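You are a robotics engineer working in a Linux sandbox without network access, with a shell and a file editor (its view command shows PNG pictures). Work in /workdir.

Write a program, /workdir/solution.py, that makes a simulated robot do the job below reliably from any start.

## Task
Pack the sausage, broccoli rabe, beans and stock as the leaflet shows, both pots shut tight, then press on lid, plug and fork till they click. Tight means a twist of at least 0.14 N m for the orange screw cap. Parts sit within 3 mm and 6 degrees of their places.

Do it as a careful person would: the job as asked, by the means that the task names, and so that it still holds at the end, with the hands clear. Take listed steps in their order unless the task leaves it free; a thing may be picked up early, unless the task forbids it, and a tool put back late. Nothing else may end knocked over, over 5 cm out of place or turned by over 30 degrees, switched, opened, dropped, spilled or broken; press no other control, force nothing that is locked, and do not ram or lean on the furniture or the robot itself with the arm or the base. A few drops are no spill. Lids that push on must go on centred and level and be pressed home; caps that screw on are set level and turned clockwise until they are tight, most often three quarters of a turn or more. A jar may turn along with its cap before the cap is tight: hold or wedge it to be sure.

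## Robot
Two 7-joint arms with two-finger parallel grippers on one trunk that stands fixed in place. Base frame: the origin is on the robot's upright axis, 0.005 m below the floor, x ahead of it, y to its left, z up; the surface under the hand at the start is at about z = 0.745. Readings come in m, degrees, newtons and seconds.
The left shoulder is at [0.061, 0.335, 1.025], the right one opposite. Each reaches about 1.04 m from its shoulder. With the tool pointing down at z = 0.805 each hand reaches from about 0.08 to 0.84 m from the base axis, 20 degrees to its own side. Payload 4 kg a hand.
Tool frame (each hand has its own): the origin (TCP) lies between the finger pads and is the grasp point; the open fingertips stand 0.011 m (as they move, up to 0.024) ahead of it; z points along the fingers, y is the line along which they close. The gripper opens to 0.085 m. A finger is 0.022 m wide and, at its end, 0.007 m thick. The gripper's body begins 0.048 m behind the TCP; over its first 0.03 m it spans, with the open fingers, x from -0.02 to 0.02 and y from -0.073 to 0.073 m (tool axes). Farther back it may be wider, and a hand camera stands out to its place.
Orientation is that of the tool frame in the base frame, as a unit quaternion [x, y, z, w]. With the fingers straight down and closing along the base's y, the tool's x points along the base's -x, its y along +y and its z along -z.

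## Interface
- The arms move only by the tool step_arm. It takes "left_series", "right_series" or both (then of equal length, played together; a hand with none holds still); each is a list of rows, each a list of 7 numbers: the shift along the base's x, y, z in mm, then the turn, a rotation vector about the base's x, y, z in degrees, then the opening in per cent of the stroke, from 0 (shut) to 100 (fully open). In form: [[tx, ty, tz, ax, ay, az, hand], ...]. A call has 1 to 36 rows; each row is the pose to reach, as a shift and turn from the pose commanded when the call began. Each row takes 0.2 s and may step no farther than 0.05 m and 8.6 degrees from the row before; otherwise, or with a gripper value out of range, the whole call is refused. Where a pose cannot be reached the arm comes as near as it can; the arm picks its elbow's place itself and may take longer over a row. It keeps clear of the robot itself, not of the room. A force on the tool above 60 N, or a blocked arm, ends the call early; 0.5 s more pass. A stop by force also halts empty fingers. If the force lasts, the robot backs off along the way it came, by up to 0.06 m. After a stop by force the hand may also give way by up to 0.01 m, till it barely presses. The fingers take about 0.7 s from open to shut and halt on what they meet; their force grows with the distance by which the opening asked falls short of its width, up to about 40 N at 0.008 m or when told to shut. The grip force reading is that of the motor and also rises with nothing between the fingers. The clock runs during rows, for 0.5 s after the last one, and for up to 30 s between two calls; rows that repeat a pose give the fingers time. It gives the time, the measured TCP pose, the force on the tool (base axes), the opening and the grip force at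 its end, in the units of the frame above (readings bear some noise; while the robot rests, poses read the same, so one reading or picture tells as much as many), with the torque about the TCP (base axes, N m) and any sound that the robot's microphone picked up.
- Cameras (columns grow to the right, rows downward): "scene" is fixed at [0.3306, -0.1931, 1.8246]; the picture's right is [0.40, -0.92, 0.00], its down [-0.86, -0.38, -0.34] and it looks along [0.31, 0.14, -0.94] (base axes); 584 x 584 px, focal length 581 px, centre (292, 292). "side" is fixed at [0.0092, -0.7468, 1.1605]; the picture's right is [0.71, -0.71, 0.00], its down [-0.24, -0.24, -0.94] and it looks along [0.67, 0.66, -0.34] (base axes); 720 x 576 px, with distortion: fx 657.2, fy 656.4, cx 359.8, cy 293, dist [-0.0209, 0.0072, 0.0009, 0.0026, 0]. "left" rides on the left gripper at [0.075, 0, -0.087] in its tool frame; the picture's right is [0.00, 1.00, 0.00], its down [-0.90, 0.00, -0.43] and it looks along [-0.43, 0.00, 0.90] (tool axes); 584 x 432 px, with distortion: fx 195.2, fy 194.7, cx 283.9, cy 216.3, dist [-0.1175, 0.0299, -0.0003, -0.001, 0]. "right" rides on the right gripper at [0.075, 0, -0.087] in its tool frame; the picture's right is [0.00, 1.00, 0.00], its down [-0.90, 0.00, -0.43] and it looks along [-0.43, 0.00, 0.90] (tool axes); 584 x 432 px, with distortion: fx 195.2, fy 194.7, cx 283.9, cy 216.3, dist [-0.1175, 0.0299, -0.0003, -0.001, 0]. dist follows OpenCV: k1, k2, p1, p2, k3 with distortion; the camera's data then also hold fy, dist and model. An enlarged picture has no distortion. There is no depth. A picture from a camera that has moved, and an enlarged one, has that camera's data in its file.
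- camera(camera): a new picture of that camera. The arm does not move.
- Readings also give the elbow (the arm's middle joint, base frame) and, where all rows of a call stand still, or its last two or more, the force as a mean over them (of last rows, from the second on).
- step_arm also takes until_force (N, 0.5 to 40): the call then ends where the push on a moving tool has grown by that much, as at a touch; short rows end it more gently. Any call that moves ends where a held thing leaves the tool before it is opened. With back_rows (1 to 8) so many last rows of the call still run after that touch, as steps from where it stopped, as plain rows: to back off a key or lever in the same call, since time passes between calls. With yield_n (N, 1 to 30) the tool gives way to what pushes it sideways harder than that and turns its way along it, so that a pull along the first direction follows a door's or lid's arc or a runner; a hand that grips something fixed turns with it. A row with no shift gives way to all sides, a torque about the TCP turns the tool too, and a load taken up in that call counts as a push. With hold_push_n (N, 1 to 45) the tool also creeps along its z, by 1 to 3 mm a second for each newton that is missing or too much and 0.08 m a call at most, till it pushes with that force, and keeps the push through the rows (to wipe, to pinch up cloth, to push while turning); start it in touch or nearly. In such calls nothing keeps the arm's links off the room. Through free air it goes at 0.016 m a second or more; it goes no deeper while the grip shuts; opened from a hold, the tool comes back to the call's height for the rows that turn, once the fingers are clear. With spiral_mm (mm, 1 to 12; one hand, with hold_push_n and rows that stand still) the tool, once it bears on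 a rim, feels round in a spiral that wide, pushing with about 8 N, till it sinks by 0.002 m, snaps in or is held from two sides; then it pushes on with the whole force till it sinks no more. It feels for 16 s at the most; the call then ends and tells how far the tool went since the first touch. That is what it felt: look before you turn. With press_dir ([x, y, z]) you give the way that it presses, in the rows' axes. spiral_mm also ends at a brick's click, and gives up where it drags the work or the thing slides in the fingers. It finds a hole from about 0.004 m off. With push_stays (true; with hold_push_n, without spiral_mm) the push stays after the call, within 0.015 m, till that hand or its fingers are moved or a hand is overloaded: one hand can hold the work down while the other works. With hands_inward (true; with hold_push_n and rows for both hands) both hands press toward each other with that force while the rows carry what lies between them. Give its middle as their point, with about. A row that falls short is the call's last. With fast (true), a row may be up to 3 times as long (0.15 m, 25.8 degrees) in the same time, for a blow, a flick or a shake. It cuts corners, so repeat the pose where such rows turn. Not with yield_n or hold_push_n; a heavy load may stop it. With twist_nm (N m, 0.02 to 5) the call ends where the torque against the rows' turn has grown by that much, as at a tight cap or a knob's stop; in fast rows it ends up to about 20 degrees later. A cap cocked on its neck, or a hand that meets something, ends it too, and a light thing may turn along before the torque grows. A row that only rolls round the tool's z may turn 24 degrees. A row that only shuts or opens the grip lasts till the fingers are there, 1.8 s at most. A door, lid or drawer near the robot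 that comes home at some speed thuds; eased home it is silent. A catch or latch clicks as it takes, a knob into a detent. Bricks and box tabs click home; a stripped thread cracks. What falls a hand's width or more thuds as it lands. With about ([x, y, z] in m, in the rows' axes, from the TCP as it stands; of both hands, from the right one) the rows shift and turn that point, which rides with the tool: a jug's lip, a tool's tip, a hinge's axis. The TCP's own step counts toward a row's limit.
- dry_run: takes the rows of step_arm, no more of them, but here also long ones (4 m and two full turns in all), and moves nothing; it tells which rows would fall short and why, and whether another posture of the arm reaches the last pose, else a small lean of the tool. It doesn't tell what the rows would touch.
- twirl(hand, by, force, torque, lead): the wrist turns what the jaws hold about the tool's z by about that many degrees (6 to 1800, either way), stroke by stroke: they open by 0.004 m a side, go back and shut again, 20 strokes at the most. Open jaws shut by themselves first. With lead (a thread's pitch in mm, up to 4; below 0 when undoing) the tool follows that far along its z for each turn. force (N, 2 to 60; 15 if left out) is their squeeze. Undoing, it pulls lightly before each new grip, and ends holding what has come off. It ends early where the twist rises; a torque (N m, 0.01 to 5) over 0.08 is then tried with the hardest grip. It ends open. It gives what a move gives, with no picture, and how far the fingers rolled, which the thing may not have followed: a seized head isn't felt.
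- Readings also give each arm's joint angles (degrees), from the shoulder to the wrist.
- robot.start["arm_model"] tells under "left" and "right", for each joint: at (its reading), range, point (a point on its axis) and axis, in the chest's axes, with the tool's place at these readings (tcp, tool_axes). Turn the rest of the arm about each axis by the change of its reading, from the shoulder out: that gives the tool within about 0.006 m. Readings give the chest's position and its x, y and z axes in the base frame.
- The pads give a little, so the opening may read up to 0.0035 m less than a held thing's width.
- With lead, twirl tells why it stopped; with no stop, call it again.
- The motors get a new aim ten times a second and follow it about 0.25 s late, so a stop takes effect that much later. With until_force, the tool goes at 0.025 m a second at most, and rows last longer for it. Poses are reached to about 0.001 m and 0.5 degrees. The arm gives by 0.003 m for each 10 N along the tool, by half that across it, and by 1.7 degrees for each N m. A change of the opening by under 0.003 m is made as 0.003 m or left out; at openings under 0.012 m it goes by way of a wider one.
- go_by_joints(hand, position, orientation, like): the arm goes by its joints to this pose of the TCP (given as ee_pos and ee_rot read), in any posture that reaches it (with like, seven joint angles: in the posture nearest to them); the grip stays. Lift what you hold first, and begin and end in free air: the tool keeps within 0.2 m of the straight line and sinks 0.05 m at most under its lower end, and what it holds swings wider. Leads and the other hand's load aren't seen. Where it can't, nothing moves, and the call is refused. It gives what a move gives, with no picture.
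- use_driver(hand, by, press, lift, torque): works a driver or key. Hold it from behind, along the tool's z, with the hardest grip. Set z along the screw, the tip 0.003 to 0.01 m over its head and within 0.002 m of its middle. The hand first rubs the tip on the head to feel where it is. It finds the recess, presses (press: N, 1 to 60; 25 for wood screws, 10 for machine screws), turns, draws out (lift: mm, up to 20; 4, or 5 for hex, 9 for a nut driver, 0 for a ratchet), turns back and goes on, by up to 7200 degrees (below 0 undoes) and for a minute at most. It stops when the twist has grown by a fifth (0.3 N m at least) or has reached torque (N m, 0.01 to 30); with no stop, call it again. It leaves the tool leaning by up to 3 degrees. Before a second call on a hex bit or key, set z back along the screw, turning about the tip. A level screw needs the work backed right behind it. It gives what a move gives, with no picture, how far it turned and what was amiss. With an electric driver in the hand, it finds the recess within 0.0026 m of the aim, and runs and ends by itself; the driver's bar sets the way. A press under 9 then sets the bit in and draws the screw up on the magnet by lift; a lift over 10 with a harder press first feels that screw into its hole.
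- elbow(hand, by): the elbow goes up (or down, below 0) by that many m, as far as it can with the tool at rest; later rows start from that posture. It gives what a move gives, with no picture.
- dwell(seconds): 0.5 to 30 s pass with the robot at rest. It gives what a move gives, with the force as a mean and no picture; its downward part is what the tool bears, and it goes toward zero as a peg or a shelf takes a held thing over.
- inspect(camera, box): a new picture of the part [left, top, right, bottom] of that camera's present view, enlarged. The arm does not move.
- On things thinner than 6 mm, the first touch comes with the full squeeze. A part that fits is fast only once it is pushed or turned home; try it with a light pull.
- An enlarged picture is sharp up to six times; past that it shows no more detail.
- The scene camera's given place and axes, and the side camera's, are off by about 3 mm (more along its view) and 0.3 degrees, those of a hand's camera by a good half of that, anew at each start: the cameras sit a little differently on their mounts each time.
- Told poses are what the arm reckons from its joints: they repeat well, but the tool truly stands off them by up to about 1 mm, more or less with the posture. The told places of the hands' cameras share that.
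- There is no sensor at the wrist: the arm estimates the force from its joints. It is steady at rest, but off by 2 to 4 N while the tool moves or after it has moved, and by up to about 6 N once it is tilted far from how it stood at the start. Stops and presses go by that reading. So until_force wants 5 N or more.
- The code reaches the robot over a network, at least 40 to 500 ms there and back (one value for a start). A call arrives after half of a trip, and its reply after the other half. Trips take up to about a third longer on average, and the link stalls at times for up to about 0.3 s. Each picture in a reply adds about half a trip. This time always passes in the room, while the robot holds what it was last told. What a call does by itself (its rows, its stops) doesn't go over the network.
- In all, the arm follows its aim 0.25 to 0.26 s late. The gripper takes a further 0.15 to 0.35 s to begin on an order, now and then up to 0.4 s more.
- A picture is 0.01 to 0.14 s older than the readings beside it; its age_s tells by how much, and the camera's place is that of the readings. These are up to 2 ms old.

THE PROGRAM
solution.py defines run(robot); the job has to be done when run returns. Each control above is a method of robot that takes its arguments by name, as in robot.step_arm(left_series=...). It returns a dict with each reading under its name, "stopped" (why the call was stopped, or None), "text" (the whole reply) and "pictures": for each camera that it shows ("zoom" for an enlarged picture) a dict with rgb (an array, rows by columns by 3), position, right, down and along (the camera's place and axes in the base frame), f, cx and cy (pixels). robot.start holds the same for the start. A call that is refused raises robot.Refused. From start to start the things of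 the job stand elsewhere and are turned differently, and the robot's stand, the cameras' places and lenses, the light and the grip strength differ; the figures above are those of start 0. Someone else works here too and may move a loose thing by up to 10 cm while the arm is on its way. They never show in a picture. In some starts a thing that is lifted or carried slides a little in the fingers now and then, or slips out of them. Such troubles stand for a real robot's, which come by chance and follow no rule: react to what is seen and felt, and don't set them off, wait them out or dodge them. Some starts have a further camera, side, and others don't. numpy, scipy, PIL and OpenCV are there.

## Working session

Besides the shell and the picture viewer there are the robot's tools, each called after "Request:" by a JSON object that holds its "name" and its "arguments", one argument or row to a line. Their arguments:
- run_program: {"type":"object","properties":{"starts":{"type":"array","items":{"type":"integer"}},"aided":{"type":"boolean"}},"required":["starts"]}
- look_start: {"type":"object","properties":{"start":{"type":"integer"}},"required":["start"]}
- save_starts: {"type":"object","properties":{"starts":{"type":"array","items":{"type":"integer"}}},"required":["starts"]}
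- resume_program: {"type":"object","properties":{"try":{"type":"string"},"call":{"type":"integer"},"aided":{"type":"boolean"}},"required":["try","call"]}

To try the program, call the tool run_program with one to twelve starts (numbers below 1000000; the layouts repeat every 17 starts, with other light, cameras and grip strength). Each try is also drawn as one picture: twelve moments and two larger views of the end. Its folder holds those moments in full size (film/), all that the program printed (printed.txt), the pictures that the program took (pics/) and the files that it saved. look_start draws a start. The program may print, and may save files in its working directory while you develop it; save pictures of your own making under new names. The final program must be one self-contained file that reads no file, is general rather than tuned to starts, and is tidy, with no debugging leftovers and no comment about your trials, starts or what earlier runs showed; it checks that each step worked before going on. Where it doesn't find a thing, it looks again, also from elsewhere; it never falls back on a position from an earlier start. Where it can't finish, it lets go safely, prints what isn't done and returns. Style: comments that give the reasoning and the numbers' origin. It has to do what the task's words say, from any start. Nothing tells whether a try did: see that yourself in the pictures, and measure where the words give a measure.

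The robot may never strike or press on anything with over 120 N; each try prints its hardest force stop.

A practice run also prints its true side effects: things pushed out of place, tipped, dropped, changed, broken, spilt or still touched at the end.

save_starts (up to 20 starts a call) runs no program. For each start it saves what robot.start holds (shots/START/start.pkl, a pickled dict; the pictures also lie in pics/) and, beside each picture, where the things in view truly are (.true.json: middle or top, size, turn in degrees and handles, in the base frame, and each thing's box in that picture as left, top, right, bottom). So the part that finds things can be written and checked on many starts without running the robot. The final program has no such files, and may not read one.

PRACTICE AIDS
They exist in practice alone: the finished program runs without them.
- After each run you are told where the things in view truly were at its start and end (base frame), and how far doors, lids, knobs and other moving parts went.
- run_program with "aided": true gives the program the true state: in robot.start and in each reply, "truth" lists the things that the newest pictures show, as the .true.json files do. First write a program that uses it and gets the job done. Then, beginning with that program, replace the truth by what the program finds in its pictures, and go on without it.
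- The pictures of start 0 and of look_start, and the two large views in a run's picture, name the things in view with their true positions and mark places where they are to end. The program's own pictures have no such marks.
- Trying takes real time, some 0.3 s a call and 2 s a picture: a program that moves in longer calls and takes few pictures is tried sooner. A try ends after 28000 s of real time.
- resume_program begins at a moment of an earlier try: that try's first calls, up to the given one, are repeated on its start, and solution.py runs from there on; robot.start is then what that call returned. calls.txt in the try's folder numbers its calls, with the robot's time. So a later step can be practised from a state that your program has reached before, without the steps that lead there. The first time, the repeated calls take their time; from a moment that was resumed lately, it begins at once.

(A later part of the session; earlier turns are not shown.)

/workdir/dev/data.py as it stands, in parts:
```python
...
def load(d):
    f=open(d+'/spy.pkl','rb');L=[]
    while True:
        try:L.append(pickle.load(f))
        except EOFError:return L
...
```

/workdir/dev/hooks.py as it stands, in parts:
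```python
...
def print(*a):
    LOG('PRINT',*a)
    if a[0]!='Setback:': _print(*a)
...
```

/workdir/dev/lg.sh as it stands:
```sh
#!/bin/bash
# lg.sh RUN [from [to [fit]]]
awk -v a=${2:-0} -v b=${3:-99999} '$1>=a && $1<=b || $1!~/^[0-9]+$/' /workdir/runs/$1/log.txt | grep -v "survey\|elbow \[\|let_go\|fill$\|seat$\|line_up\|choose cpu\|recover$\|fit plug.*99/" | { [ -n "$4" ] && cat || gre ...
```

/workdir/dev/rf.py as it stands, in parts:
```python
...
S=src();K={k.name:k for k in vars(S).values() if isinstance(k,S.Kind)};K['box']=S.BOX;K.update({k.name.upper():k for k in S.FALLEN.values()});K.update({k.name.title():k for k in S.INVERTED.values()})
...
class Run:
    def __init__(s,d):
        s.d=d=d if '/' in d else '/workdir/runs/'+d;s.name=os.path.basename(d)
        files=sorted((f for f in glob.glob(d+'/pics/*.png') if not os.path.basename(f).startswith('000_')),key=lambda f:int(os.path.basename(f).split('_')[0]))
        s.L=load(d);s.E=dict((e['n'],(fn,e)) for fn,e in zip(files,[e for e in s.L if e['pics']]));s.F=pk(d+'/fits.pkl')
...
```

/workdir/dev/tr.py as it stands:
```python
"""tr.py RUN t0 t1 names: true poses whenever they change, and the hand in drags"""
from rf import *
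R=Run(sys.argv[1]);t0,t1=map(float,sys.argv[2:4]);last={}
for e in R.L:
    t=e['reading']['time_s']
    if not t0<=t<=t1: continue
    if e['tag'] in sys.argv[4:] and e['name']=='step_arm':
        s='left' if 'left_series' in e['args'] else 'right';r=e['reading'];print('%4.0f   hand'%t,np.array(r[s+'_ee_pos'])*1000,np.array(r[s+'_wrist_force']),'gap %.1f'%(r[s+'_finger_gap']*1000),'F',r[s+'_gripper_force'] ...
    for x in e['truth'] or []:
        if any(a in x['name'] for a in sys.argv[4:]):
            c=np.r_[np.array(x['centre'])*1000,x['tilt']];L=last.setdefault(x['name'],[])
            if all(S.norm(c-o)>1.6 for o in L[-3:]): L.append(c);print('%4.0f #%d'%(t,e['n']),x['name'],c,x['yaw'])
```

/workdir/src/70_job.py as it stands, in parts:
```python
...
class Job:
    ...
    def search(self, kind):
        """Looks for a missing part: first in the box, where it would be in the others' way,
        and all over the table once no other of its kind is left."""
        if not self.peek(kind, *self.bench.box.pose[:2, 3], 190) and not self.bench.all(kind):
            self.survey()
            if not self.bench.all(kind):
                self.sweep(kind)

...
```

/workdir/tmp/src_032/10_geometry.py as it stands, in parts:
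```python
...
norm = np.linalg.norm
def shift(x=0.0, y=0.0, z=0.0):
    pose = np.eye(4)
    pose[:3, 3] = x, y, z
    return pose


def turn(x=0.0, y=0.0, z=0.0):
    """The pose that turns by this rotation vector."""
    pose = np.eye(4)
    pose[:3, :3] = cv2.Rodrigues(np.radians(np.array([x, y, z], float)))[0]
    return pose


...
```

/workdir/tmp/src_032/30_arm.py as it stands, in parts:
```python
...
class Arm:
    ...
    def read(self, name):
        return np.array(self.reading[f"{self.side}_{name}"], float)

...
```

Request:
{"name": "run_program", "arguments": {
  "starts": [311,312,313,314,315,316,317,318,319,320,321,322],
  "aided": true
}}

```text
start 311: the program ran to its end; ended at 942 s after 513 calls; force stops 0; side effects: none; picture: runs/034_start311/film.png
truly, at the start (base frame, m): supper box middle [0.711, 0.108, 0.774], turned -82.0 degrees; divider middle [0.536, 0.086, 0.774], turned -6.0 degrees; divider middle [0.576, 0.081, 0.774], turned -6.0 degrees; browned sausage middle [0.744, -0.259, 0.77], turned 141.0 degrees; broccoli rabe bundle middle [0.493, -0.12, 0.76], turned 143.0 degrees; browned sausage middle [0.913, -0.228, 0.764], turned 154.0 degrees; broccoli rabe bundle middle [0.566, -0.333, 0.76], turned -104.0 degrees; browned sausage middle [0.759, -0.121, 0.77], turned 111.0 degrees; broccoli rabe bundle middle [0.612, -0.173, 0.76], turned 100.0 degrees; white bean pot middle [0.455, 0.134, 0.764], turned -96.0 degrees; chicken stock pot middle [0.545, -0.256, 0.768], turned -2.0 degrees; green pot lid middle [0.608, -0.102, 0.753], turned -180.0 degrees; orange screw cap middle [0.645, -0.245, 0.753], turned 106.0 degrees; box lid middle [0.639, 0.397, 0.763], turned 180.0 degrees; vent plug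 middle [0.409, 0.387, 0.755], turned 59.0 degrees; travel fork middle [0.466, 0.352, 0.752], turned -87.0 degrees
truly, at the end (base frame, m): supper box middle [0.711, 0.108, 0.774], turned -82.0 degrees; divider middle [0.718, 0.056, 0.773], turned 98.0 degrees; divider middle [0.709, 0.123, 0.773], turned 98.0 degrees; browned sausage middle [0.648, 0.17, 0.762], turned -82.0 degrees; broccoli rabe bundle middle [0.66, 0.083, 0.764], turned 149.0 degrees; browned sausage middle [0.754, 0.184, 0.762], turned 98.0 degrees; broccoli rabe bundle middle [0.713, 0.089, 0.764], turned -37.0 degrees; browned sausage middle [0.702, 0.178, 0.762], turned 98.0 degrees; broccoli rabe bundle middle [0.767, 0.097, 0.764], turned 107.0 degrees; white bean pot middle [0.762, 0.026, 0.768], turned -120.0 degrees; chicken stock pot middle [0.681, 0.013, 0.772], turned -72.0 degrees; green pot lid middle [0.762, 0.026, 0.783], turned 154.0 degrees; orange screw cap middle [0.681, 0.013, 0.791], turned -129.0 degrees; box lid middle [0.711, 0.108, 0.811], turned -82.0 degrees; vent plug middle [0.746, 0.184, 0.812], turned 35.0 degrees; travel fork middle [0.66, 0.091, 0.812], turned -82.0 degrees

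start 312: the program ran to its end; ended at 878 s after 501 calls; force stops 0; side effects: none; picture: runs/034_start312/film.png
truly, at the start (base frame, m): supper box middle [0.573, 0.218, 0.775], turned -70.0 degrees; divider middle [0.37, 0.197, 0.775], turned 15.0 degrees; divider middle [0.408, 0.207, 0.775], turned 15.0 degrees; browned sausage middle [0.518, -0.197, 0.76], turned 125.0 degrees; broccoli rabe bundle middle [0.488, -0.121, 0.761], turned 151.0 degrees; browned sausage middle [0.58, -0.108, 0.772], turned -118.0 degrees; broccoli rabe bundle middle [0.388, -0.079, 0.761], turned 11.0 degrees; browned sausage middle [0.766, -0.066, 0.76], turned -103.0 degrees; broccoli rabe bundle middle [0.615, -0.195, 0.773], turned 19.0 degrees; white bean pot middle [0.448, 0.076, 0.765], turned 174.0 degrees; chicken stock pot middle [0.386, 0.003, 0.769], turned -76.0 degrees; green pot lid middle [0.375, -0.161, 0.755], turned 60.0 degrees; orange screw cap middle [0.476, -0.22, 0.755], turned -78.0 degrees; box lid middle [0.45, 0.481, 0.764], turned 18.0 degrees; vent plug middle [0.286, 0.243, 0.757], turned 115.0 degrees; travel fork middle [0.272, 0.409, 0.754], turned 105.0 degrees
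truly, at the end (base frame, m): supper box middle [0.574, 0.217, 0.775], turned -70.0 degrees; divider middle [0.593, 0.168, 0.774], turned 110.0 degrees; divider middle [0.569, 0.231, 0.774], turned 110.0 degrees; browned sausage middle [0.601, 0.3, 0.764], turned 110.0 degrees; broccoli rabe bundle middle [0.53, 0.182, 0.765], turned 171.0 degrees; browned sausage middle [0.551, 0.282, 0.764], turned -70.0 degrees; broccoli rabe bundle middle [0.582, 0.199, 0.765], turned 30.0 degrees; browned sausage middle [0.5, 0.266, 0.764], turned -70.0 degrees; broccoli rabe bundle middle [0.632, 0.217, 0.765], turned 40.0 degrees; white bean pot middle [0.642, 0.147, 0.769], turned 166.0 degrees; chicken stock pot middle [0.565, 0.119, 0.773], turned -127.0 degrees; green pot lid middle [0.642, 0.147, 0.785], turned 80.0 degrees; orange screw cap middle [0.565, 0.119, 0.792], turned 148.0 degrees; box lid middle [0.574, 0.217, 0.813], turned -70.0 degrees; vent plug middle [0.593, 0.298, 0.814], turned 120.0 degrees; travel fork middle [0.528, 0.19, 0.814], turned -70.0 degrees

start 313: the program ran to its end; ended at 1064 s after 539 calls; force stops 0; side effects: none; picture: runs/034_start313/film.png
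truly, at the start (base frame, m): supper box middle [0.664, 0.083, 0.767], turned -96.0 degrees; divider middle [0.471, 0.076, 0.767], turned 9.0 degrees; divider middle [0.511, 0.082, 0.767], turned 9.0 degrees; browned sausage middle [0.552, -0.162, 0.764], turned 79.0 degrees; broccoli rabe bundle middle [0.657, -0.23, 0.765], turned 72.0 degrees; browned sausage middle [0.64, -0.13, 0.764], turned -163.0 degrees; broccoli rabe bundle middle [0.367, -0.281, 0.753], turned 30.0 degrees; browned sausage middle [0.723, -0.223, 0.764], turned 82.0 degrees; broccoli rabe bundle middle [0.789, -0.261, 0.753], turned 177.0 degrees; white bean pot middle [0.472, -0.07, 0.757], turned 2.0 degrees; chicken stock pot middle [0.391, -0.157, 0.761], turned -109.0 degrees; green pot lid middle [0.472, -0.162, 0.747], turned -96.0 degrees; orange screw cap middle [0.393, -0.324, 0.747], turned -138.0 degrees; box lid middle [0.658, 0.323, 0.756], turned -6.0 degrees; vent plug middle [0.404, 0.013, 0.749], turned 159.0 degrees; travel fork middle [0.566, 0.466, 0.746], turned 1.0 degrees
truly, at the end (base frame, m): supper box middle [0.661, 0.08, 0.767], turned -95.0 degrees; divider middle [0.656, 0.027, 0.766], turned 85.0 degrees; divider middle [0.662, 0.095, 0.766], turned 85.0 degrees; browned sausage middle [0.667, 0.145, 0.756], turned 87.0 degrees; broccoli rabe bundle middle [0.611, 0.062, 0.757], turned 92.0 degrees; browned sausage middle [0.611, 0.151, 0.756], turned -95.0 degrees; broccoli rabe bundle middle [0.662, 0.053, 0.757], turned 36.0 degrees; browned sausage middle [0.719, 0.139, 0.756], turned 85.0 degrees; broccoli rabe bundle middle [0.717, 0.045, 0.757], turned -143.0 degrees; white bean pot middle [0.693, -0.012, 0.761], turned 25.0 degrees; chicken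 stock pot middle [0.611, -0.005, 0.765], turned -176.0 degrees; green pot lid middle [0.693, -0.012, 0.777], turned -62.0 degrees; orange screw cap middle [0.611, -0.005, 0.784], turned 137.0 degrees; box lid middle [0.661, 0.08, 0.804], turned -95.0 degrees; vent plug middle [0.712, 0.146, 0.806], turned -177.0 degrees; travel fork middle [0.608, 0.075, 0.806], turned -95.0 degrees

start 314: the program ran to its end; ended at 826 s after 489 calls; force stops 0; side effects: none; picture: runs/034_start314/film.png
truly, at the start (base frame, m): supper box middle [0.6, -0.017, 0.772], turned -94.0 degrees; divider middle [0.416, 0.028, 0.772], turned 3.0 degrees; divider middle [0.456, 0.03, 0.772], turned 3.0 degrees; browned sausage middle [0.672, -0.262, 0.769], turned -96.0 degrees; broccoli rabe bundle middle [0.468, -0.26, 0.758], turned -99.0 degrees; browned sausage middle [0.598, -0.25, 0.769], turned -73.0 degrees; broccoli rabe bundle middle [0.753, -0.361, 0.758], turned -121.0 degrees; browned sausage middle [0.352, -0.261, 0.757], turned 70.0 degrees; broccoli rabe bundle middle [0.652, -0.356, 0.77], turned 22.0 degrees; white bean pot middle [0.434, -0.135, 0.762], turned -34.0 degrees; chicken stock pot middle [0.349, 0.041, 0.766], turned 7.0 degrees; green pot lid middle [0.439, -0.37, 0.752], turned -132.0 degrees; orange screw cap middle [0.349, -0.387, 0.752], turned 47.0 degrees; box lid middle [0.638, 0.294, 0.761], turned 8.0 degrees; vent plug middle [0.492, 0.142, 0.754], turned 5.0 degrees; travel fork middle [0.422, 0.275, 0.751], turned -94.0 degrees
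truly, at the end (base frame, m): supper box middle [0.601, -0.017, 0.772], turned -94.0 degrees; divider middle [0.602, -0.002, 0.771], turned 86.0 degrees; divider middle [0.597, -0.07, 0.771], turned -94.0 degrees; browned sausage middle [0.66, 0.049, 0.761], turned -94.0 degrees; broccoli rabe bundle middle [0.546, -0.032, 0.762], turned -74.0 degrees; browned sausage middle [0.551, 0.057, 0.761], turned 86.0 degrees; broccoli rabe bundle middle [0.654, -0.039, 0.762], turned -81.0 degrees; browned sausage middle [0.605, 0.053, 0.761], turned 86.0 degrees; broccoli rabe bundle middle [0.601, -0.035, 0.762], turned 62.0 degrees; white bean pot middle [0.635, -0.108, 0.766], turned -6.0 degrees; chicken stock pot middle [0.552, -0.104, 0.77], turned -103.0 degrees; green pot lid middle [0.635, -0.108, 0.782], turned -73.0 degrees; orange screw cap middle [0.552, -0.104, 0.789], turned -28.0 degrees; box lid middle [0.601, -0.017, 0.809], turned -94.0 degrees; vent plug middle [0.65, 0.05, 0.811], turned 5.0 degrees; travel fork middle [0.548, -0.024, 0.811], turned -94.0 degrees

start 315: the program ran to its end; ended at 734 s after 459 calls; force stops 0; side effects: none; picture: runs/034_start315/film.png
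truly, at the start (base frame, m): supper box middle [0.579, 0.136, 0.765], turned -85.0 degrees; divider middle [0.36, 0.184, 0.765], turned 1.0 degrees; divider middle [0.4, 0.184, 0.765], turned 1.0 degrees; browned sausage middle [0.499, -0.127, 0.762], turned -117.0 degrees; broccoli rabe bundle middle [0.371, -0.101, 0.751], turned 158.0 degrees; browned sausage middle [0.599, -0.264, 0.757], turned -91.0 degrees; broccoli rabe bundle middle [0.412, -0.258, 0.751], turned 111.0 degrees; browned sausage middle [0.746, -0.191, 0.75], turned 59.0 degrees; broccoli rabe bundle middle [0.677, -0.054, 0.763], turned -66.0 degrees; white bean pot middle [0.421, 0.041, 0.755], turned 4.0 degrees; chicken stock pot middle [0.323, 0.022, 0.759], turned -16.0 degrees; green pot lid middle [0.396, -0.144, 0.745], turned 146.0 degrees; orange screw cap middle [0.354, -0.048, 0.745], turned 139.0 degrees; box lid middle [0.542, 0.4, 0.754], turned 8.0 degrees; vent plug middle [0.313, 0.152, 0.747], turned 24.0 degrees; travel fork middle [0.338, 0.416, 0.744], turned -76.0 degrees
truly, at the end (base frame, m): supper box middle [0.579, 0.136, 0.765], turned -85.0 degrees; divider middle [0.584, 0.083, 0.764], turned 95.0 degrees; divider middle [0.578, 0.151, 0.764], turned 95.0 degrees; browned sausage middle [0.573, 0.205, 0.754], turned -85.0 degrees; broccoli rabe bundle middle [0.582, 0.118, 0.755], turned 165.0 degrees; browned sausage middle [0.628, 0.211, 0.754], turned -85.0 degrees; broccoli rabe bundle middle [0.528, 0.113, 0.755], turned 147.0 degrees; browned sausage middle [0.519, 0.201, 0.754], turned 95.0 degrees; broccoli rabe bundle middle [0.636, 0.122, 0.755], turned -79.0 degrees; white bean pot middle [0.628, 0.051, 0.759], turned -9.0 degrees; chicken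 stock pot middle [0.546, 0.043, 0.763], turned -100.0 degrees; green pot lid middle [0.628, 0.051, 0.775], turned 151.0 degrees; orange screw cap middle [0.546, 0.043, 0.782], turned -27.0 degrees; box lid middle [0.579, 0.136, 0.802], turned -85.0 degrees; vent plug middle [0.618, 0.21, 0.804], turned 43.0 degrees; travel fork middle [0.528, 0.121, 0.804], turned -85.0 degrees

start 316: the program ran to its end; ended at 1033 s after 577 calls; force stops 0; side effects: none; picture: runs/034_start316/film.png
truly, at the start (base frame, m): supper box middle [0.772, 0.005, 0.76], turned 86.0 degrees; divider middle [0.568, 0.111, 0.76], turned -23.0 degrees; divider middle [0.604, 0.096, 0.76], turned -23.0 degrees; browned sausage middle [0.477, -0.151, 0.745], turned -122.0 degrees; broccoli rabe bundle middle [0.618, -0.28, 0.758], turned 156.0 degrees; browned sausage middle [0.695, -0.229, 0.757], turned -105.0 degrees; broccoli rabe bundle middle [0.727, -0.331, 0.758], turned 43.0 degrees; browned sausage middle [0.788, -0.247, 0.757], turned 71.0 degrees; broccoli rabe bundle middle [0.746, -0.403, 0.751], turned 69.0 degrees; white bean pot middle [0.577, -0.063, 0.75], turned -153.0 degrees; chicken stock pot middle [0.458, -0.258, 0.754], turned 64.0 degrees; green pot lid middle [0.5, -0.018, 0.74], turned 68.0 degrees; orange screw cap middle [0.549, -0.233, 0.74], turned -102.0 degrees; box lid middle [0.87, 0.272, 0.749], turned -14.0 degrees; vent plug middle [0.495, 0.07, 0.742], turned -127.0 degrees; travel fork middle [0.663, 0.333, 0.739], turned 147.0 degrees
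truly, at the end (base frame, m): supper box middle [0.739, -0.015, 0.76], turned 96.0 degrees; divider middle [0.741, -0.029, 0.759], turned -84.0 degrees; divider middle [0.733, 0.038, 0.759], turned 96.0 degrees; browned sausage middle [0.693, -0.09, 0.749], turned -83.0 degrees; broccoli rabe bundle middle [0.683, -0.001, 0.75], turned -152.0 degrees; browned sausage middle [0.746, -0.084, 0.749], turned -84.0 degrees; broccoli rabe bundle middle [0.737, 0.005, 0.75], turned 110.0 degrees; browned sausage middle [0.802, -0.078, 0.75], turned 96.0 degrees; broccoli rabe bundle middle [0.79, 0.009, 0.75], turned 101.0 degrees; white bean pot middle [0.689, 0.069, 0.754], turned -176.0 degrees; chicken stock pot middle [0.77, 0.079, 0.758], turned -13.0 degrees; green pot lid middle [0.689, 0.069, 0.77], turned 57.0 degrees; orange screw cap middle [0.77, 0.079, 0.777], turned 92.0 degrees; box lid middle [0.739, -0.015, 0.798], turned 96.0 degrees; vent plug middle [0.702, -0.089, 0.799], turned -139.0 degrees; travel fork middle [0.79, 0.001, 0.799], turned 96.0 degrees

start 317: the program ran to its end; ended at 1053 s after 562 calls; force stops 0; side effects: none; picture: runs/034_start317/film.png
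truly, at the start (base frame, m): supper box middle [0.677, 0.146, 0.77], turned -80.0 degrees; divider middle [0.479, 0.139, 0.77], turned -9.0 degrees; divider middle [0.518, 0.133, 0.77], turned -9.0 degrees; browned sausage middle [0.698, -0.083, 0.766], turned -96.0 degrees; broccoli rabe bundle middle [0.593, -0.247, 0.756], turned -152.0 degrees; browned sausage middle [0.556, -0.097, 0.754], turned -148.0 degrees; broccoli rabe bundle middle [0.677, -0.18, 0.768], turned -66.0 degrees; browned sausage middle [0.878, -0.149, 0.754], turned 74.0 degrees; broccoli rabe bundle middle [0.505, -0.256, 0.756], turned 100.0 degrees; white bean pot middle [0.512, -0.03, 0.76], turned 20.0 degrees; chicken stock pot middle [0.461, -0.121, 0.764], turned 124.0 degrees; green pot lid middle [0.547, -0.158, 0.749], turned -82.0 degrees; orange screw cap middle [0.554, -0.236, 0.749], turned -81.0 degrees; box lid middle [0.616, 0.438, 0.759], turned -70.0 degrees; vent plug middle [0.424, 0.078, 0.752], turned -34.0 degrees; travel fork middle [0.411, 0.437, 0.748], turned -84.0 degrees
truly, at the end (base frame, m): supper box middle [0.675, 0.146, 0.77], turned -80.0 degrees; divider middle [0.685, 0.094, 0.769], turned 100.0 degrees; divider middle [0.673, 0.161, 0.769], turned 100.0 degrees; browned sausage middle [0.61, 0.206, 0.758], turned -80.0 degrees; broccoli rabe bundle middle [0.732, 0.137, 0.76], turned -110.0 degrees; browned sausage middle [0.663, 0.215, 0.758], turned 100.0 degrees; broccoli rabe bundle middle [0.625, 0.118, 0.76], turned -10.0 degrees; browned sausage middle [0.717, 0.224, 0.758], turned 100.0 degrees; broccoli rabe bundle middle [0.679, 0.126, 0.76], turned 63.0 degrees; white bean pot middle [0.73, 0.065, 0.764], turned 16.0 degrees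; chicken stock pot middle [0.649, 0.05, 0.768], turned 55.0 degrees; green pot lid middle [0.73, 0.065, 0.779], turned -92.0 degrees; orange screw cap middle [0.649, 0.05, 0.787], turned 60.0 degrees; box lid middle [0.675, 0.146, 0.807], turned -80.0 degrees; vent plug middle [0.707, 0.223, 0.809], turned -11.0 degrees; travel fork middle [0.626, 0.127, 0.808], turned -80.0 degrees

start 318: the program ran to its end; ended at 875 s after 510 calls; force stops 0; side effects: none; picture: runs/034_start318/film.png
truly, at the start (base frame, m): supper box middle [0.614, 0.155, 0.773], turned -79.0 degrees; divider middle [0.419, 0.167, 0.773], turned 1.0 degrees; divider middle [0.459, 0.167, 0.773], turned 1.0 degrees; browned sausage middle [0.406, -0.189, 0.757], turned -85.0 degrees; broccoli rabe bundle middle [0.465, -0.255, 0.759], turned -178.0 degrees; browned sausage middle [0.732, -0.039, 0.757], turned -83.0 degrees; broccoli rabe bundle middle [0.652, -0.223, 0.771], turned 25.0 degrees; browned sausage middle [0.578, -0.016, 0.757], turned -167.0 degrees; broccoli rabe bundle middle [0.797, -0.185, 0.759], turned -125.0 degrees; white bean pot middle [0.465, -0.042, 0.763], turned 155.0 degrees; chicken stock pot middle [0.369, 0.03, 0.767], turned 81.0 degrees; green pot lid middle [0.447, -0.167, 0.752], turned -72.0 degrees; orange screw cap middle [0.385, -0.087, 0.752], turned 21.0 degrees; box lid middle [0.552, 0.442, 0.762], turned -2.0 degrees; vent plug middle [0.347, 0.214, 0.755], turned 151.0 degrees; travel fork middle [0.358, 0.445, 0.751], turned -80.0 degrees
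truly, at the end (base frame, m): supper box middle [0.613, 0.155, 0.773], turned -79.0 degrees; divider middle [0.623, 0.103, 0.772], turned 101.0 degrees; divider middle [0.611, 0.169, 0.772], turned 101.0 degrees; browned sausage middle [0.6, 0.222, 0.761], turned -79.0 degrees; broccoli rabe bundle middle [0.563, 0.127, 0.763], turned -137.0 degrees; browned sausage middle [0.655, 0.234, 0.761], turned -79.0 degrees; broccoli rabe bundle middle [0.616, 0.137, 0.763], turned 81.0 degrees; browned sausage middle [0.546, 0.213, 0.761], turned 101.0 degrees; broccoli rabe bundle middle [0.671, 0.146, 0.763], turned -100.0 degrees; white bean pot middle [0.669, 0.075, 0.767], turned 153.0 degrees; chicken stock pot middle [0.589, 0.059, 0.771], turned 15.0 degrees; green pot lid middle [0.669, 0.075, 0.782], turned -75.0 degrees; orange screw cap middle [0.589, 0.059, 0.79], turned -134.0 degrees; box lid middle [0.613, 0.155, 0.81], turned -79.0 degrees; vent plug middle [0.645, 0.232, 0.812], turned 162.0 degrees; travel fork middle [0.564, 0.135, 0.811], turned -80.0 degrees

start 319: the program ran to its end; ended at 1046 s after 594 calls; force stops 0; side effects: none; picture: runs/034_start319/film.png
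truly, at the start (base frame, m): supper box middle [0.725, 0.134, 0.771], turned -79.0 degrees; divider middle [0.538, 0.122, 0.771], turned 13.0 degrees; divider middle [0.577, 0.131, 0.771], turned 13.0 degrees; browned sausage middle [0.643, -0.294, 0.762], turned 29.0 degrees; broccoli rabe bundle middle [0.547, -0.314, 0.757], turned -139.0 degrees; browned sausage middle [0.807, -0.281, 0.762], turned 113.0 degrees; broccoli rabe bundle middle [0.81, -0.192, 0.769], turned 102.0 degrees; browned sausage middle [0.622, -0.093, 0.765], turned -142.0 degrees; broccoli rabe bundle middle [0.898, -0.124, 0.757], turned -57.0 degrees; white bean pot middle [0.502, -0.012, 0.761], turned 51.0 degrees; chicken stock pot middle [0.525, -0.101, 0.765], turned 72.0 degrees; green pot lid middle [0.553, -0.196, 0.75], turned -161.0 degrees; orange screw cap middle [0.584, -0.005, 0.75], turned 14.0 degrees; box lid middle [0.637, 0.356, 0.76], turned 11.0 degrees; vent plug middle [0.454, 0.418, 0.753], turned 30.0 degrees; travel fork middle [0.553, 0.499, 0.749], turned -157.0 degrees
truly, at the end (base frame, m): supper box middle [0.725, 0.133, 0.771], turned -79.0 degrees; divider middle [0.736, 0.081, 0.77], turned 101.0 degrees; divider middle [0.723, 0.148, 0.77], turned 101.0 degrees; browned sausage middle [0.658, 0.191, 0.759], turned 101.0 degrees; broccoli rabe bundle middle [0.729, 0.114, 0.761], turned -158.0 degrees; browned sausage middle [0.765, 0.211, 0.759], turned -80.0 degrees; broccoli rabe bundle middle [0.782, 0.125, 0.761], turned 155.0 degrees; browned sausage middle [0.711, 0.201, 0.759], turned 101.0 degrees; broccoli rabe bundle middle [0.676, 0.104, 0.761], turned -31.0 degrees; white bean pot middle [0.781, 0.053, 0.765], turned 32.0 degrees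; chicken stock pot middle [0.7, 0.038, 0.769], turned -7.0 degrees; green pot lid middle [0.781, 0.053, 0.78], turned -172.0 degrees; orange screw cap middle [0.7, 0.038, 0.788], turned -172.0 degrees; box lid middle [0.725, 0.133, 0.808], turned -79.0 degrees; vent plug middle [0.756, 0.21, 0.81], turned 12.0 degrees; travel fork middle [0.676, 0.113, 0.809], turned -80.0 degrees

start 320: the program ran to its end; ended at 1072 s after 553 calls; force stops 0; side effects: ct pale0 was pushed out of place; picture: runs/034_start320/film.png
truly, at the start (base frame, m): supper box middle [0.741, -0.133, 0.759], turned -115.0 degrees; divider middle [0.563, -0.035, 0.759], turned -13.0 degrees; divider middle [0.602, -0.044, 0.759], turned -13.0 degrees; browned sausage middle [0.784, -0.409, 0.752], turned -14.0 degrees; broccoli rabe bundle middle [0.517, -0.426, 0.745], turned -146.0 degrees; browned sausage middle [0.515, -0.332, 0.744], turned 124.0 degrees; broccoli rabe bundle middle [0.413, -0.46, 0.745], turned 112.0 degrees; browned sausage middle [0.669, -0.49, 0.756], turned 18.0 degrees; broccoli rabe bundle middle [0.792, -0.539, 0.745], turned -44.0 degrees; white bean pot middle [0.544, -0.208, 0.749], turned -17.0 degrees; chicken stock pot middle [0.489, -0.137, 0.753], turned 166.0 degrees; green pot lid middle [0.496, -0.379, 0.739], turned -103.0 degrees; orange screw cap middle [0.413, -0.414, 0.739], turned -57.0 degrees; box lid middle [0.783, 0.149, 0.748], turned -10.0 degrees; vent plug middle [0.516, -0.014, 0.741], turned -17.0 degrees; travel fork middle [0.626, 0.277, 0.738], turned -118.0 degrees
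truly, at the end (base frame, m): supper box middle [0.742, -0.133, 0.759], turned -115.0 degrees; divider middle [0.749, -0.12, 0.758], turned -115.0 degrees; divider middle [0.719, -0.181, 0.758], turned -115.0 degrees; browned sausage middle [0.822, -0.093, 0.748], turned 65.0 degrees; broccoli rabe bundle middle [0.685, -0.127, 0.749], turned -82.0 degrees; browned sausage middle [0.772, -0.07, 0.748], turned -115.0 degrees; broccoli rabe bundle middle [0.734, -0.15, 0.749], turned -167.0 degrees; browned sausage middle [0.723, -0.046, 0.748], turned 64.0 degrees; broccoli rabe bundle middle [0.783, -0.174, 0.749], turned -6.0 degrees; white bean pot middle [0.74, -0.231, 0.753], turned 6.0 degrees; chicken stock pot middle [0.665, -0.196, 0.757], turned 78.0 degrees; green pot lid middle [0.74, -0.231, 0.769], turned -65.0 degrees; orange screw cap middle [0.665, -0.196, 0.776], turned -147.0 degrees; box lid middle [0.742, -0.133, 0.796], turned -115.0 degrees; vent plug middle [0.812, -0.089, 0.798], turned -27.0 degrees; travel fork middle [0.69, -0.12, 0.798], turned -115.0 degrees

start 321: the program ran to its end; ended at 949 s after 536 calls; force stops 0; side effects: none; picture: runs/034_start321/film.png
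truly, at the start (base frame, m): supper box middle [0.65, 0.124, 0.76], turned 81.0 degrees; divider middle [0.435, 0.115, 0.76], turned 22.0 degrees; divider middle [0.472, 0.129, 0.76], turned 22.0 degrees; browned sausage middle [0.508, -0.137, 0.744], turned -89.0 degrees; broccoli rabe bundle middle [0.409, -0.225, 0.746], turned 80.0 degrees; browned sausage middle [0.614, -0.141, 0.756], turned 125.0 degrees; broccoli rabe bundle middle [0.772, -0.262, 0.746], turned 98.0 degrees; browned sausage middle [0.717, -0.094, 0.756], turned -175.0 degrees; broccoli rabe bundle middle [0.727, -0.158, 0.758], turned -149.0 degrees; white bean pot middle [0.463, -0.047, 0.75], turned -80.0 degrees; chicken stock pot middle [0.492, -0.265, 0.754], turned 44.0 degrees; green pot lid middle [0.458, -0.152, 0.739], turned -81.0 degrees; orange screw cap middle [0.39, -0.076, 0.739], turned 78.0 degrees; box lid middle [0.63, 0.429, 0.749], turned -176.0 degrees; vent plug middle [0.467, 0.327, 0.741], turned -173.0 degrees; travel fork middle [0.456, 0.463, 0.738], turned -88.0 degrees
truly, at the end (base frame, m): supper box middle [0.652, 0.125, 0.76], turned 82.0 degrees; divider middle [0.65, 0.111, 0.759], turned 82.0 degrees; divider middle [0.661, 0.178, 0.759], turned 82.0 degrees; browned sausage middle [0.695, 0.047, 0.748], turned -98.0 degrees; broccoli rabe bundle middle [0.602, 0.151, 0.75], turned 86.0 degrees; browned sausage middle [0.643, 0.056, 0.748], turned -98.0 degrees; broccoli rabe bundle middle [0.71, 0.136, 0.75], turned 138.0 degrees; browned sausage middle [0.589, 0.064, 0.748], turned -98.0 degrees; broccoli rabe bundle middle [0.656, 0.143, 0.75], turned -112.0 degrees; white bean pot middle [0.626, 0.219, 0.754], turned -108.0 degrees; chicken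 stock pot middle [0.707, 0.208, 0.758], turned -48.0 degrees; green pot lid middle [0.626, 0.219, 0.769], turned -96.0 degrees; orange screw cap middle [0.707, 0.208, 0.777], turned -102.0 degrees; box lid middle [0.652, 0.125, 0.797], turned 82.0 degrees; vent plug middle [0.598, 0.062, 0.798], turned 164.0 degrees; travel fork middle [0.705, 0.127, 0.798], turned 81.0 degrees

start 322: the program ran to its end; ended at 1185 s after 601 calls; force stops 0; side effects: none; picture: runs/034_start322/film.png
truly, at the start (base frame, m): supper box middle [0.653, 0.156, 0.77], turned -61.0 degrees; divider middle [0.464, 0.127, 0.77], turned 11.0 degrees; divider middle [0.503, 0.135, 0.77], turned 11.0 degrees; browned sausage middle [0.729, -0.241, 0.755], turned -164.0 degrees; broccoli rabe bundle middle [0.569, -0.151, 0.756], turned 154.0 degrees; browned sausage middle [0.689, -0.049, 0.767], turned 119.0 degrees; broccoli rabe bundle middle [0.676, -0.188, 0.768], turned -96.0 degrees; browned sausage middle [0.774, -0.018, 0.767], turned 162.0 degrees; broccoli rabe bundle middle [0.858, -0.086, 0.756], turned -149.0 degrees; white bean pot middle [0.523, -0.027, 0.76], turned -15.0 degrees; chicken stock pot middle [0.424, 0.058, 0.764], turned 87.0 degrees; green pot lid middle [0.482, -0.167, 0.75], turned 3.0 degrees; orange screw cap middle [0.579, -0.251, 0.75], turned 108.0 degrees; box lid middle [0.569, 0.446, 0.759], turned 17.0 degrees; vent plug middle [0.402, 0.204, 0.752], turned -102.0 degrees; travel fork middle [0.347, 0.5, 0.749], turned -71.0 degrees
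truly, at the end (base frame, m): supper box middle [0.653, 0.156, 0.77], turned -61.0 degrees; divider middle [0.679, 0.109, 0.769], turned 119.0 degrees; divider middle [0.647, 0.169, 0.769], turned 119.0 degrees; browned sausage middle [0.572, 0.191, 0.759], turned -63.0 degrees; broccoli rabe bundle middle [0.615, 0.113, 0.76], turned -178.0 degrees; browned sausage middle [0.62, 0.217, 0.759], turned 119.0 degrees; broccoli rabe bundle middle [0.663, 0.14, 0.76], turned -21.0 degrees; browned sausage middle [0.669, 0.243, 0.759], turned 119.0 degrees; broccoli rabe bundle middle [0.711, 0.165, 0.76], turned -90.0 degrees; white bean pot middle [0.73, 0.097, 0.764], turned 0.0 degrees; chicken stock pot middle [0.659, 0.057, 0.768], turned -5.0 degrees; green pot lid middle [0.73, 0.097, 0.78], turned 17.0 degrees; orange screw cap middle [0.659, 0.057, 0.787], turned -60.0 degrees; box lid middle [0.653, 0.156, 0.807], turned -61.0 degrees; vent plug middle [0.659, 0.239, 0.809], turned -92.0 degrees; travel fork middle [0.613, 0.122, 0.809], turned -61.0 degrees
```

```bash
cd /workdir/dev; OMP_NUM_THREADS=1 python sum.py 034; for s in 311 313 316 319; do grep -h "tighten\|touch" ../runs/034_start$s/log.txt | cut -c1-110 | tail -6; done; cat ../runs/034_start*/printed.txt | sort | uniq -c | cut -c1-150
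```

```text
311 (L5) div/l3=0.0... sau/r25 >....... (702 left the) T.... [942 JUDGE 16]
312 (L6) div/l1=0.0.... E:bro(z0 e2 t0/0). bro/l1 (378 left the)=0.3. sto/l0 [437 stock pot has been moved] E:sto(z-0 e1 t0/0).... (685 left the) T (704 left the).. E:for(z-1 e1 t0/0). [878 JUDGE 16]
313 (L7) div/l2=0.1. sau/l7 [208 sau has been moved] E:sau(z12 e2 t0/0)......... (708 left the). box/l2=1.1. p p*.. [1063 JUDGE 16 sausa[4.7, -0.1, 0.5] y2 t0 brocc[3.8, 5.9, -0.0] y0 t0 sausa[3.9, -2.4, 0.5] y0 t31 brocc[8.0, 3.5, -0.0] y0 t0 sausa[5.9, -1.7, 0.5] y0 t45 brocc[10.9, 5.0, -0.0] y0 t0]
314 (L8) div/r1=0.1.......... ora/r1 [511 orange cap has been moved] E:ora(z0 e0 t0/0). (643 left the). p p*.. [826 JUDGE 16]
315 (L9) div/l2=0.0.......... (538 left the)... for/l3 [665 fork has been moved] E:for(z0 e0 t0/0). [734 JUDGE 16]
316 (L10) div/l6=0.1. SLIDE.. sau/r23 [329 SLIP 11] k E:sau(z12 e1 t18/20). E:bro(z11 e2 t0/0) E:bro(z5 e2 t17/31) bro/r3 ? E:bro(z11 e1 t0/0). bro/r7=0.6 bro/r21 > bro/l13 (562 left the)=0.2.... box/l26 >... [1032 JUDGE 16 sausa[0.3, -1.5, 1.5] y0 t7]
317 (L11) div/l2=0.1... sau/r26 >. E:bro(z12 e1 t0/0). bro/r10=0.7 DRAG E:bro(z4 e1 t0/0) bro/r9 >. E:bea(z1 e2 t0/0).... box/l3*=0.6.. [1053 JUDGE 16]
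318 (L12) div/l2=0.1.. sau/r21 [221 blocked sau] E:sau(z0 e1 t0/45).. bro/r2 (366 left the)=0.4. bro/r11 (452 left the) >.... (672 left the).... [874 JUDGE 16 sausa[0.2, 2.0, -0.5] y0 t0]
319 (L13) div/l3=0.2.. sau/r13 >. sau/r21 >. E:bro(z12 e1 t0/0) bro/l7 (447 left the)=0.2. bro/r16 >.... (780 left the) gre/l6 [804 SLIP 5] k E:gre(z0 e1 t0/0).. p p*.. [1046 JUDGE 16]
320 (L14) div/r3=0.0 div/r5 ? E:div(z5 e2 t0/0)....... E:STO(z0 e639 t91/0). STO/l15 > E:sto(z0 e2 t0/0)... (806 left the) T (828 left the) box/l27 >. p p*.. [1071 JUDGE 16]
321 (L15) div/l1=0.2.... bro/l2 ? E:bro(z-0 e1 t0/0).. bro/r12 >..... (739 left the) box/l2 [763 SLIP 5] k E:box(z-0 e1 t0/0). p p*.. [949 JUDGE 16]
322 (L16) div/l2=0.1..... bro/r7 (440 left the)=0.2 bro/r15 >. [588 stock pot lost]+ k SWEEP k E:sto(z0 e1 t0/0)..... p p*.. [1184 JUDGE 16 sausa[1.3, 1.8, 0.5] y0 t0]
  717   touch -> -0.2 [('chick', [90.0, -41.0, 26.0], -27.0), ('orang', [90.0, -41.0, 45.0], -82.0)]
  731   tighten -> ('chick', [90.0, -42.0, 26.0], -72.0) ('orang', [90.0, -42.0, 45.0], -129.0)
  789   touch -> 1.63
  795   touch -> 0.33
  878   touch -> -0.0
  885   touch -> -1.1
  896   touch -> 0.87
  902   touch -> -0.33
  955   touch -> 0.85
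  962   touch -> -0.05
 1042   touch -> 0.81
 1048   touch -> -0.39
  783   touch -> -0.3 [('chick', [90.0, -41.0, 26.0], 36.0), ('orang', [90.0, -41.0, 46.0], -109.0)]
  795   touch -> -0.9 [('chick', [90.0, -42.0, 26.0], 34.0), ('orang', [90.0, -42.0, 46.0], 168.0)]
  806   touch -> -0.1 [('chick', [90.0, -42.0, 26.0], 33.0), ('orang', [90.0, -42.0, 45.0], 140.0)]
  818   tighten -> ('chick', [90.0, -42.0, 26.0], -13.0) ('orang', [90.0, -42.0, 45.0], 92.0)
 1014   touch -> 0.44
 1020   touch -> -0.76
  786   tighten -> ('chick', [88.0, -43.0, 26.0], -7.0) ('orang', [88.0, -43.0, 45.0], -172.0)
  901   touch -> 1.61
  906   touch -> 0.81
  952   touch -> 1.13
  957   touch -> 1.23
  963   touch -> -0.07
```

```bash
cd /workdir/dev; ./lg.sh 034_start313 745 905 fit | grep -v "span 16\|span 8.*box #" | cut -c1-125 | head -60; OMP_NUM_THREADS=1 python tr.py 034_start313 700 905 broc supper | tail -22
```

```text
 746 lower -> False [0.3 -0.2 4.0 0.3 0.1 -0.3] F [0.8 1.2 1.0] gap 57.6
 746 push 18 792.0
 749 push -> 791.5 [1.6 1.9 2.0]
 754 fit box #378 1 span 4 sup 0.94 d [0 0.1 0.2 0 0 0] err [1.2 0.7 0.6] tilt 0/0
 754 fit green lid #379 1 span 8 sup 0.88 d [-0.9 -0.5 -1.0 -0.7 2.2 0.4] err [-0.7 0.9 -1.9] tilt 2/0
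 754 check -> 0.39 [0.6 -0.8 -1.0 -2.2 -0.9 0.4]
 754 press_home
 764 lower -> False [0.4 0.3 12.6 0.4 0.1 -0.1] F [0.1 -0.4 0.8] gap 0
 764 touch -> 0.55
 764 press 32 809.4
 766 #384 step_arm ['heard: snap']
 771 lower -> False [-0.3 -0.5 11.3 0.2 0 -0.1] F [-1.3 0.8 0.8] gap 0
 771 touch -> -0.75
 775 pick ===== box lid left cost 2.41 [-0.7 598.6 779.3 0 0 -5.4] [-22.2 653.7 827.6 0 0 -73.7]
 793 fit box lid #394 1 span 8 sup 0.86 d [-0.1 -0.4 -0.3 -0.2 -0.1 -0.1] err [0.4 -0.7 0] tilt 0/0
 793 fit box lid #394 1 span 8 sup 0.86 d [-0.1 -0.4 -0.3 -0.2 -0.1 -0.1] err [0.4 -0.7 0] yaw 180 tilt 0/0
 793 fit box lid #394 1 span 4 sup 0.86 d [-0.1 -0.1 -0.3 0 0 0] err [0.5 -0.8 0.1] tilt 0/0
 800 lower -> True [-0.7 -0.2 -0.3 0.1 0.2 -0.1] F [-1.4 -0.4 1.9] gap 41.6
 800 fit box lid #398 1 span 4 sup 0.98 d [-0.3 0.3 -0.3 0 0 0] err [0.2 -0.5 0] tilt 0/0
 800 fit box lid #398 2 span 4 sup 0.91 d [-0.3 0.1 -0.3 0 0 0] err [0.2 -0.7 0] tilt 0/0
 803 lower -> True [-0.2 -0.4 -0.5 0.1 0.2 -0.1] F [-0.9 -0.4 2.8] gap 41.6
 806 pick -> gap 14.0 F 36.4 cost 2.42 [-0.7 598.3 779.3 0 0 -5.4] drop 0
 813 fit box lid #404 1 span 8 sup 0.79 d [0.1 0 -0.6 -0.6 0 -0.1] err [-0.3 0.5 -0.9] tilt 0/0
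 813 fit box #405 1 span 4 sup 0.95 d [-1.7 -1.6 -0.6 0 0 -0.2] err [-0.5 -0.8 0.1] tilt 0/0
 820 lower -> False [-0.1 -0.2 7.8 1.0 0.2 -0.2] F [-1.7 0 2.7] gap 14.0
 820 wiggle 832.5
 824 wiggle -> 830.1
 824 push 30 830.1
 828 push -> 828.0 [-3.2 -0.3 1.6]
 832 fit box lid #414 1 span 8 sup 0.91 d [-2.3 -2.4 0.7 -0.2 0.3 0.3] err [-0.7 -1.2 -0.2] tilt 0/0
 832 check -> 1.1 [2.6 -2.0 0.7 -0.2 -0.2 0.3]
 832 pick ===== box lid left cost 4.86 [-22.7 651.7 827.8 -0.3 0.2 -73.1] [-22.4 652.8 827.1 0 0 -73.6]
 837 fit box lid #417 1 span 8 sup 0.91 d [-0.1 0.1 0.2 -0.1 -0.1 0] err [-0.8 -1.0 0] tilt 0/0
 837 fit box lid #417 1 span 8 sup 0.91 d [-0.1 0.1 0.2 -0.1 -0.1 0] err [-0.8 -1.0 0] yaw -180 tilt 0/0
 844 lower -> True [-0.2 0.5 -0.2 -0.8 0.1 -0.1] F [-1.5 -0.6 2.1] gap 42.4
 844 fit box lid #421 1 span 4 sup 1.0 d [0.2 0.1 0 0 0.2 0] err [-0.5 -0.9 0] tilt 0/0
 844 fit box lid #421 2 span 4 sup 0.95 d [0.1 0.1 0 0 0 0] err [-0.7 -0.9 -0.1] tilt 0/0
 847 lower -> True [-0.2 0.1 0.1 -0.8 0 -0.1] F [-1.2 -0.1 1.7] gap 42.4
 850 pick -> gap 14.0 F 37.3 cost 4.56 [-22.6 651.6 827.9 -0.3 0.1 -73.1] drop 0
 852 fit box lid #426 1 span 8 sup 0.79 d [0.1 0.2 -0.6 0.8 -0.1 -0.1] err [-0.1 -1.0 -0.3] tilt 0/0
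 852 fit box #427 1 span 4 sup 0.95 d [-3.1 -2.3 0.2 0 0 0.3] err [-0.7 -1.2 0.2] tilt 0/0
 857 lower -> False [0.2 -0.1 11.2 -0.7 0.1 0.5] F [-2.5 -1.0 2.9] gap 14.0
 857 wiggle 836.0
 861 wiggle -> 833.5
 861 push 30 833.5
 865 push -> 832.6 [-2.6 0.5 2.9]
 866 fit box lid #434 1 span 8 sup 0.83 d [-0.1 -0.5 -1.4 0.8 -0.2 -0.3] err [-0.6 -1.7 -2.0] yaw -1 tilt 0/1
 871 lower -> True [0.5 -0.1 2.2 -0.1 0.2 -0.3] F [-1.3 0.5 4.5] gap 14.0
 871 push 30 828.4
 875 push -> 828.2 [-2.1 1.2 4.3]
 880 fit box lid #442 1 span 8 sup 0.91 d [-0.8 0.8 0.9 -0.2 0.2 0.2] err [-1.4 -0.3 0.1] yaw -1 tilt 0/0
 880 check -> 0.36 [-0.7 -0.8 0.9 -0.2 -0.3 0.2]
 880 press_home
 889 lower -> False [-0.1 -0.3 12.7 -0.2 0 -0.3] F [-1.6 -0.1 1.6] gap 0
 889 touch -> 0.67
 889 press 32 846.1
 896 lower -> False [-0.2 0.6 12.9 -0.1 0.1 0.2] F [-1.4 0 1.2] gap 0
 896 touch -> 0.87
 896 press 44 846.3
 898 #450 step_arm ['heard: snap']
 702 #349 supper box [664.  82. 767.   0.] -96.0
 702 #349 broccoli rabe bundle [609.  69. 757.   0.] 94.0
 702 #349 broccoli rabe bundle [662.  62. 757.   0.] 37.0
 702 #349 broccoli rabe bundle [716.  57. 757.   0.] -143.0
 824 #408 supper box [662.  78. 767.   0.] -96.0
 824 #408 broccoli rabe bundle [612.  60. 757.   0.] 92.0
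 824 #408 broccoli rabe bundle [663.  51. 757.   0.] 36.0
 824 #408 broccoli rabe bundle [718.  43. 757.   0.] -143.0
 826 #409 supper box [661.  80. 767.   0.] -96.0
 826 #409 broccoli rabe bundle [717.  45. 757.   0.] -143.0
 828 #410 broccoli rabe bundle [611.  61. 757.   0.] 92.0
 828 #410 broccoli rabe bundle [663.  52. 757.   0.] 36.0
```

```bash
cd /workdir/dev; cat > lids.py <<'E'
"""lids.py PREFIX..: how the box lid landed, and how far the food moved meanwhile"""
from rf import *
import re
def rel(e):
    T=e['truth'] or [];B=[t for t in T if t['name']=='supper box']
    if not B: return None
    P=S.shift(*np.array(B[0]['centre'])*1000)@S.turn(z=B[0]['yaw'])
    X=[np.array(t['centre'])*1000-P[:3,3] for t in T if 'broc' in t['name']]
    return (np.array(X),P[:3,3]) if len(X)==3 and S.norm(X,axis=1).max()<100 else None
for pre in sys.argv[1:]:
  for d in sorted(glob.glob('/workdir/runs/'+pre+'*')):
    L=open(d+'/log.txt').read().split('\n');on=False;out=[];t0=t1=None
    for l in L:
        if '=====' in l:
            if on and 'box lid' not in l: t1=int(l.split()[0]);break
            on='box lid' in l;held=False
            if on and t0 is None:t0=int(l.split()[0])
            if on: out.append('|')
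        if not on: continue
        if 'pick ->' in l: held=True
        if 'check' in l or 'press_home' in l: held=False
        if held and 'lower ->' in l:
            v=eval(re.search(r'\[.*?\]',l).group());out.append('%.1f'%(v[2]-3))
        if 'wiggle ->' in l: out.append('W')
        if 'snap' in l: out.append('*')
    if t1 is None: continue
    E=load(d);A=[r for r in (rel(e) for e in E if e['reading']['time_s']<t0+5) if r];B=[r for r in (rel(e) for e in E if e['reading']['time_s']>t1-5) if r]
    print(os.path.basename(d).replace('start',''),*out,'food %.0f box %.0f'%(S.norm(A[-1][0]-B[0][0],axis=1).max(),S.norm(A[-1][1]-B[0][1])) if A and B else '',end=';  ')
E
OMP_NUM_THREADS=1 python lids.py 024 025 027 032 034
```

```text
024_11 | 1.1 * food 0 box 0;  024_7 | | 0.9 * food 1 box 1;  025_1 | 1.1 * food 0 box 0;  027_200 | | 1.1 * food 1 box 1;  027_201 | -2.3 | 0.8 * food 1 box 0;  027_203 | 4.6 * food 1 box 1;  027_204 | 0.8 * food 1 box 0;  027_205 | 1.5 * food 1 box 0;  027_206 | 7.6 * food 0 box 2;  027_209 | 0.5 * food 1 box 1;  027_210 | 0.8 * food 0 box 0;  027_211 | 18.5 1.1 * food 0 box 0;  032_299 | -1.1 | 3.8 * food 1 box 1;  032_300 | 8.3 * food 1 box 2;  032_301 | 0.4 * food 1 box 0;  032_302 | | 0.8 * food 1 box 0;  032_303 | -1.7 | 3.4 | 0.9 * food 1 box 2;  032_305 | 1.3 * food 0 box 0;  032_306 | 0.6 * food 1 box 0;  032_307 | 6.8 * food 1 box 1;  032_308 | 1.0 * food 1 box 1;  032_309 | 0.5 * food 1 box 0;  032_310 | 1.0 * food 1 box 0;  034_311 | 0.6 * food 1 box 1;  034_312 | 5.1 W * food 1 box 1;  034_313 | 4.8 W | 8.2 W -0.8 * food 12 box 4;  034_314 | 0.4 * food 0 box 0;  034_315 | 1.2 * food 1 box 0;  034_316 | -1.3 | 0.9 * food 1 box 0;  034_317 | 6.9 W * food 1 box 2;  034_318 | 0.7 * food 1 box 0;  034_319 | 0.8 * food 0 box 0;  034_320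 | -1.8 | 1.4 * food 0 box 0;  034_321 | | 1.0 * food 0 box 0;  034_322 | 1.0 * food 0 box 0;  
```

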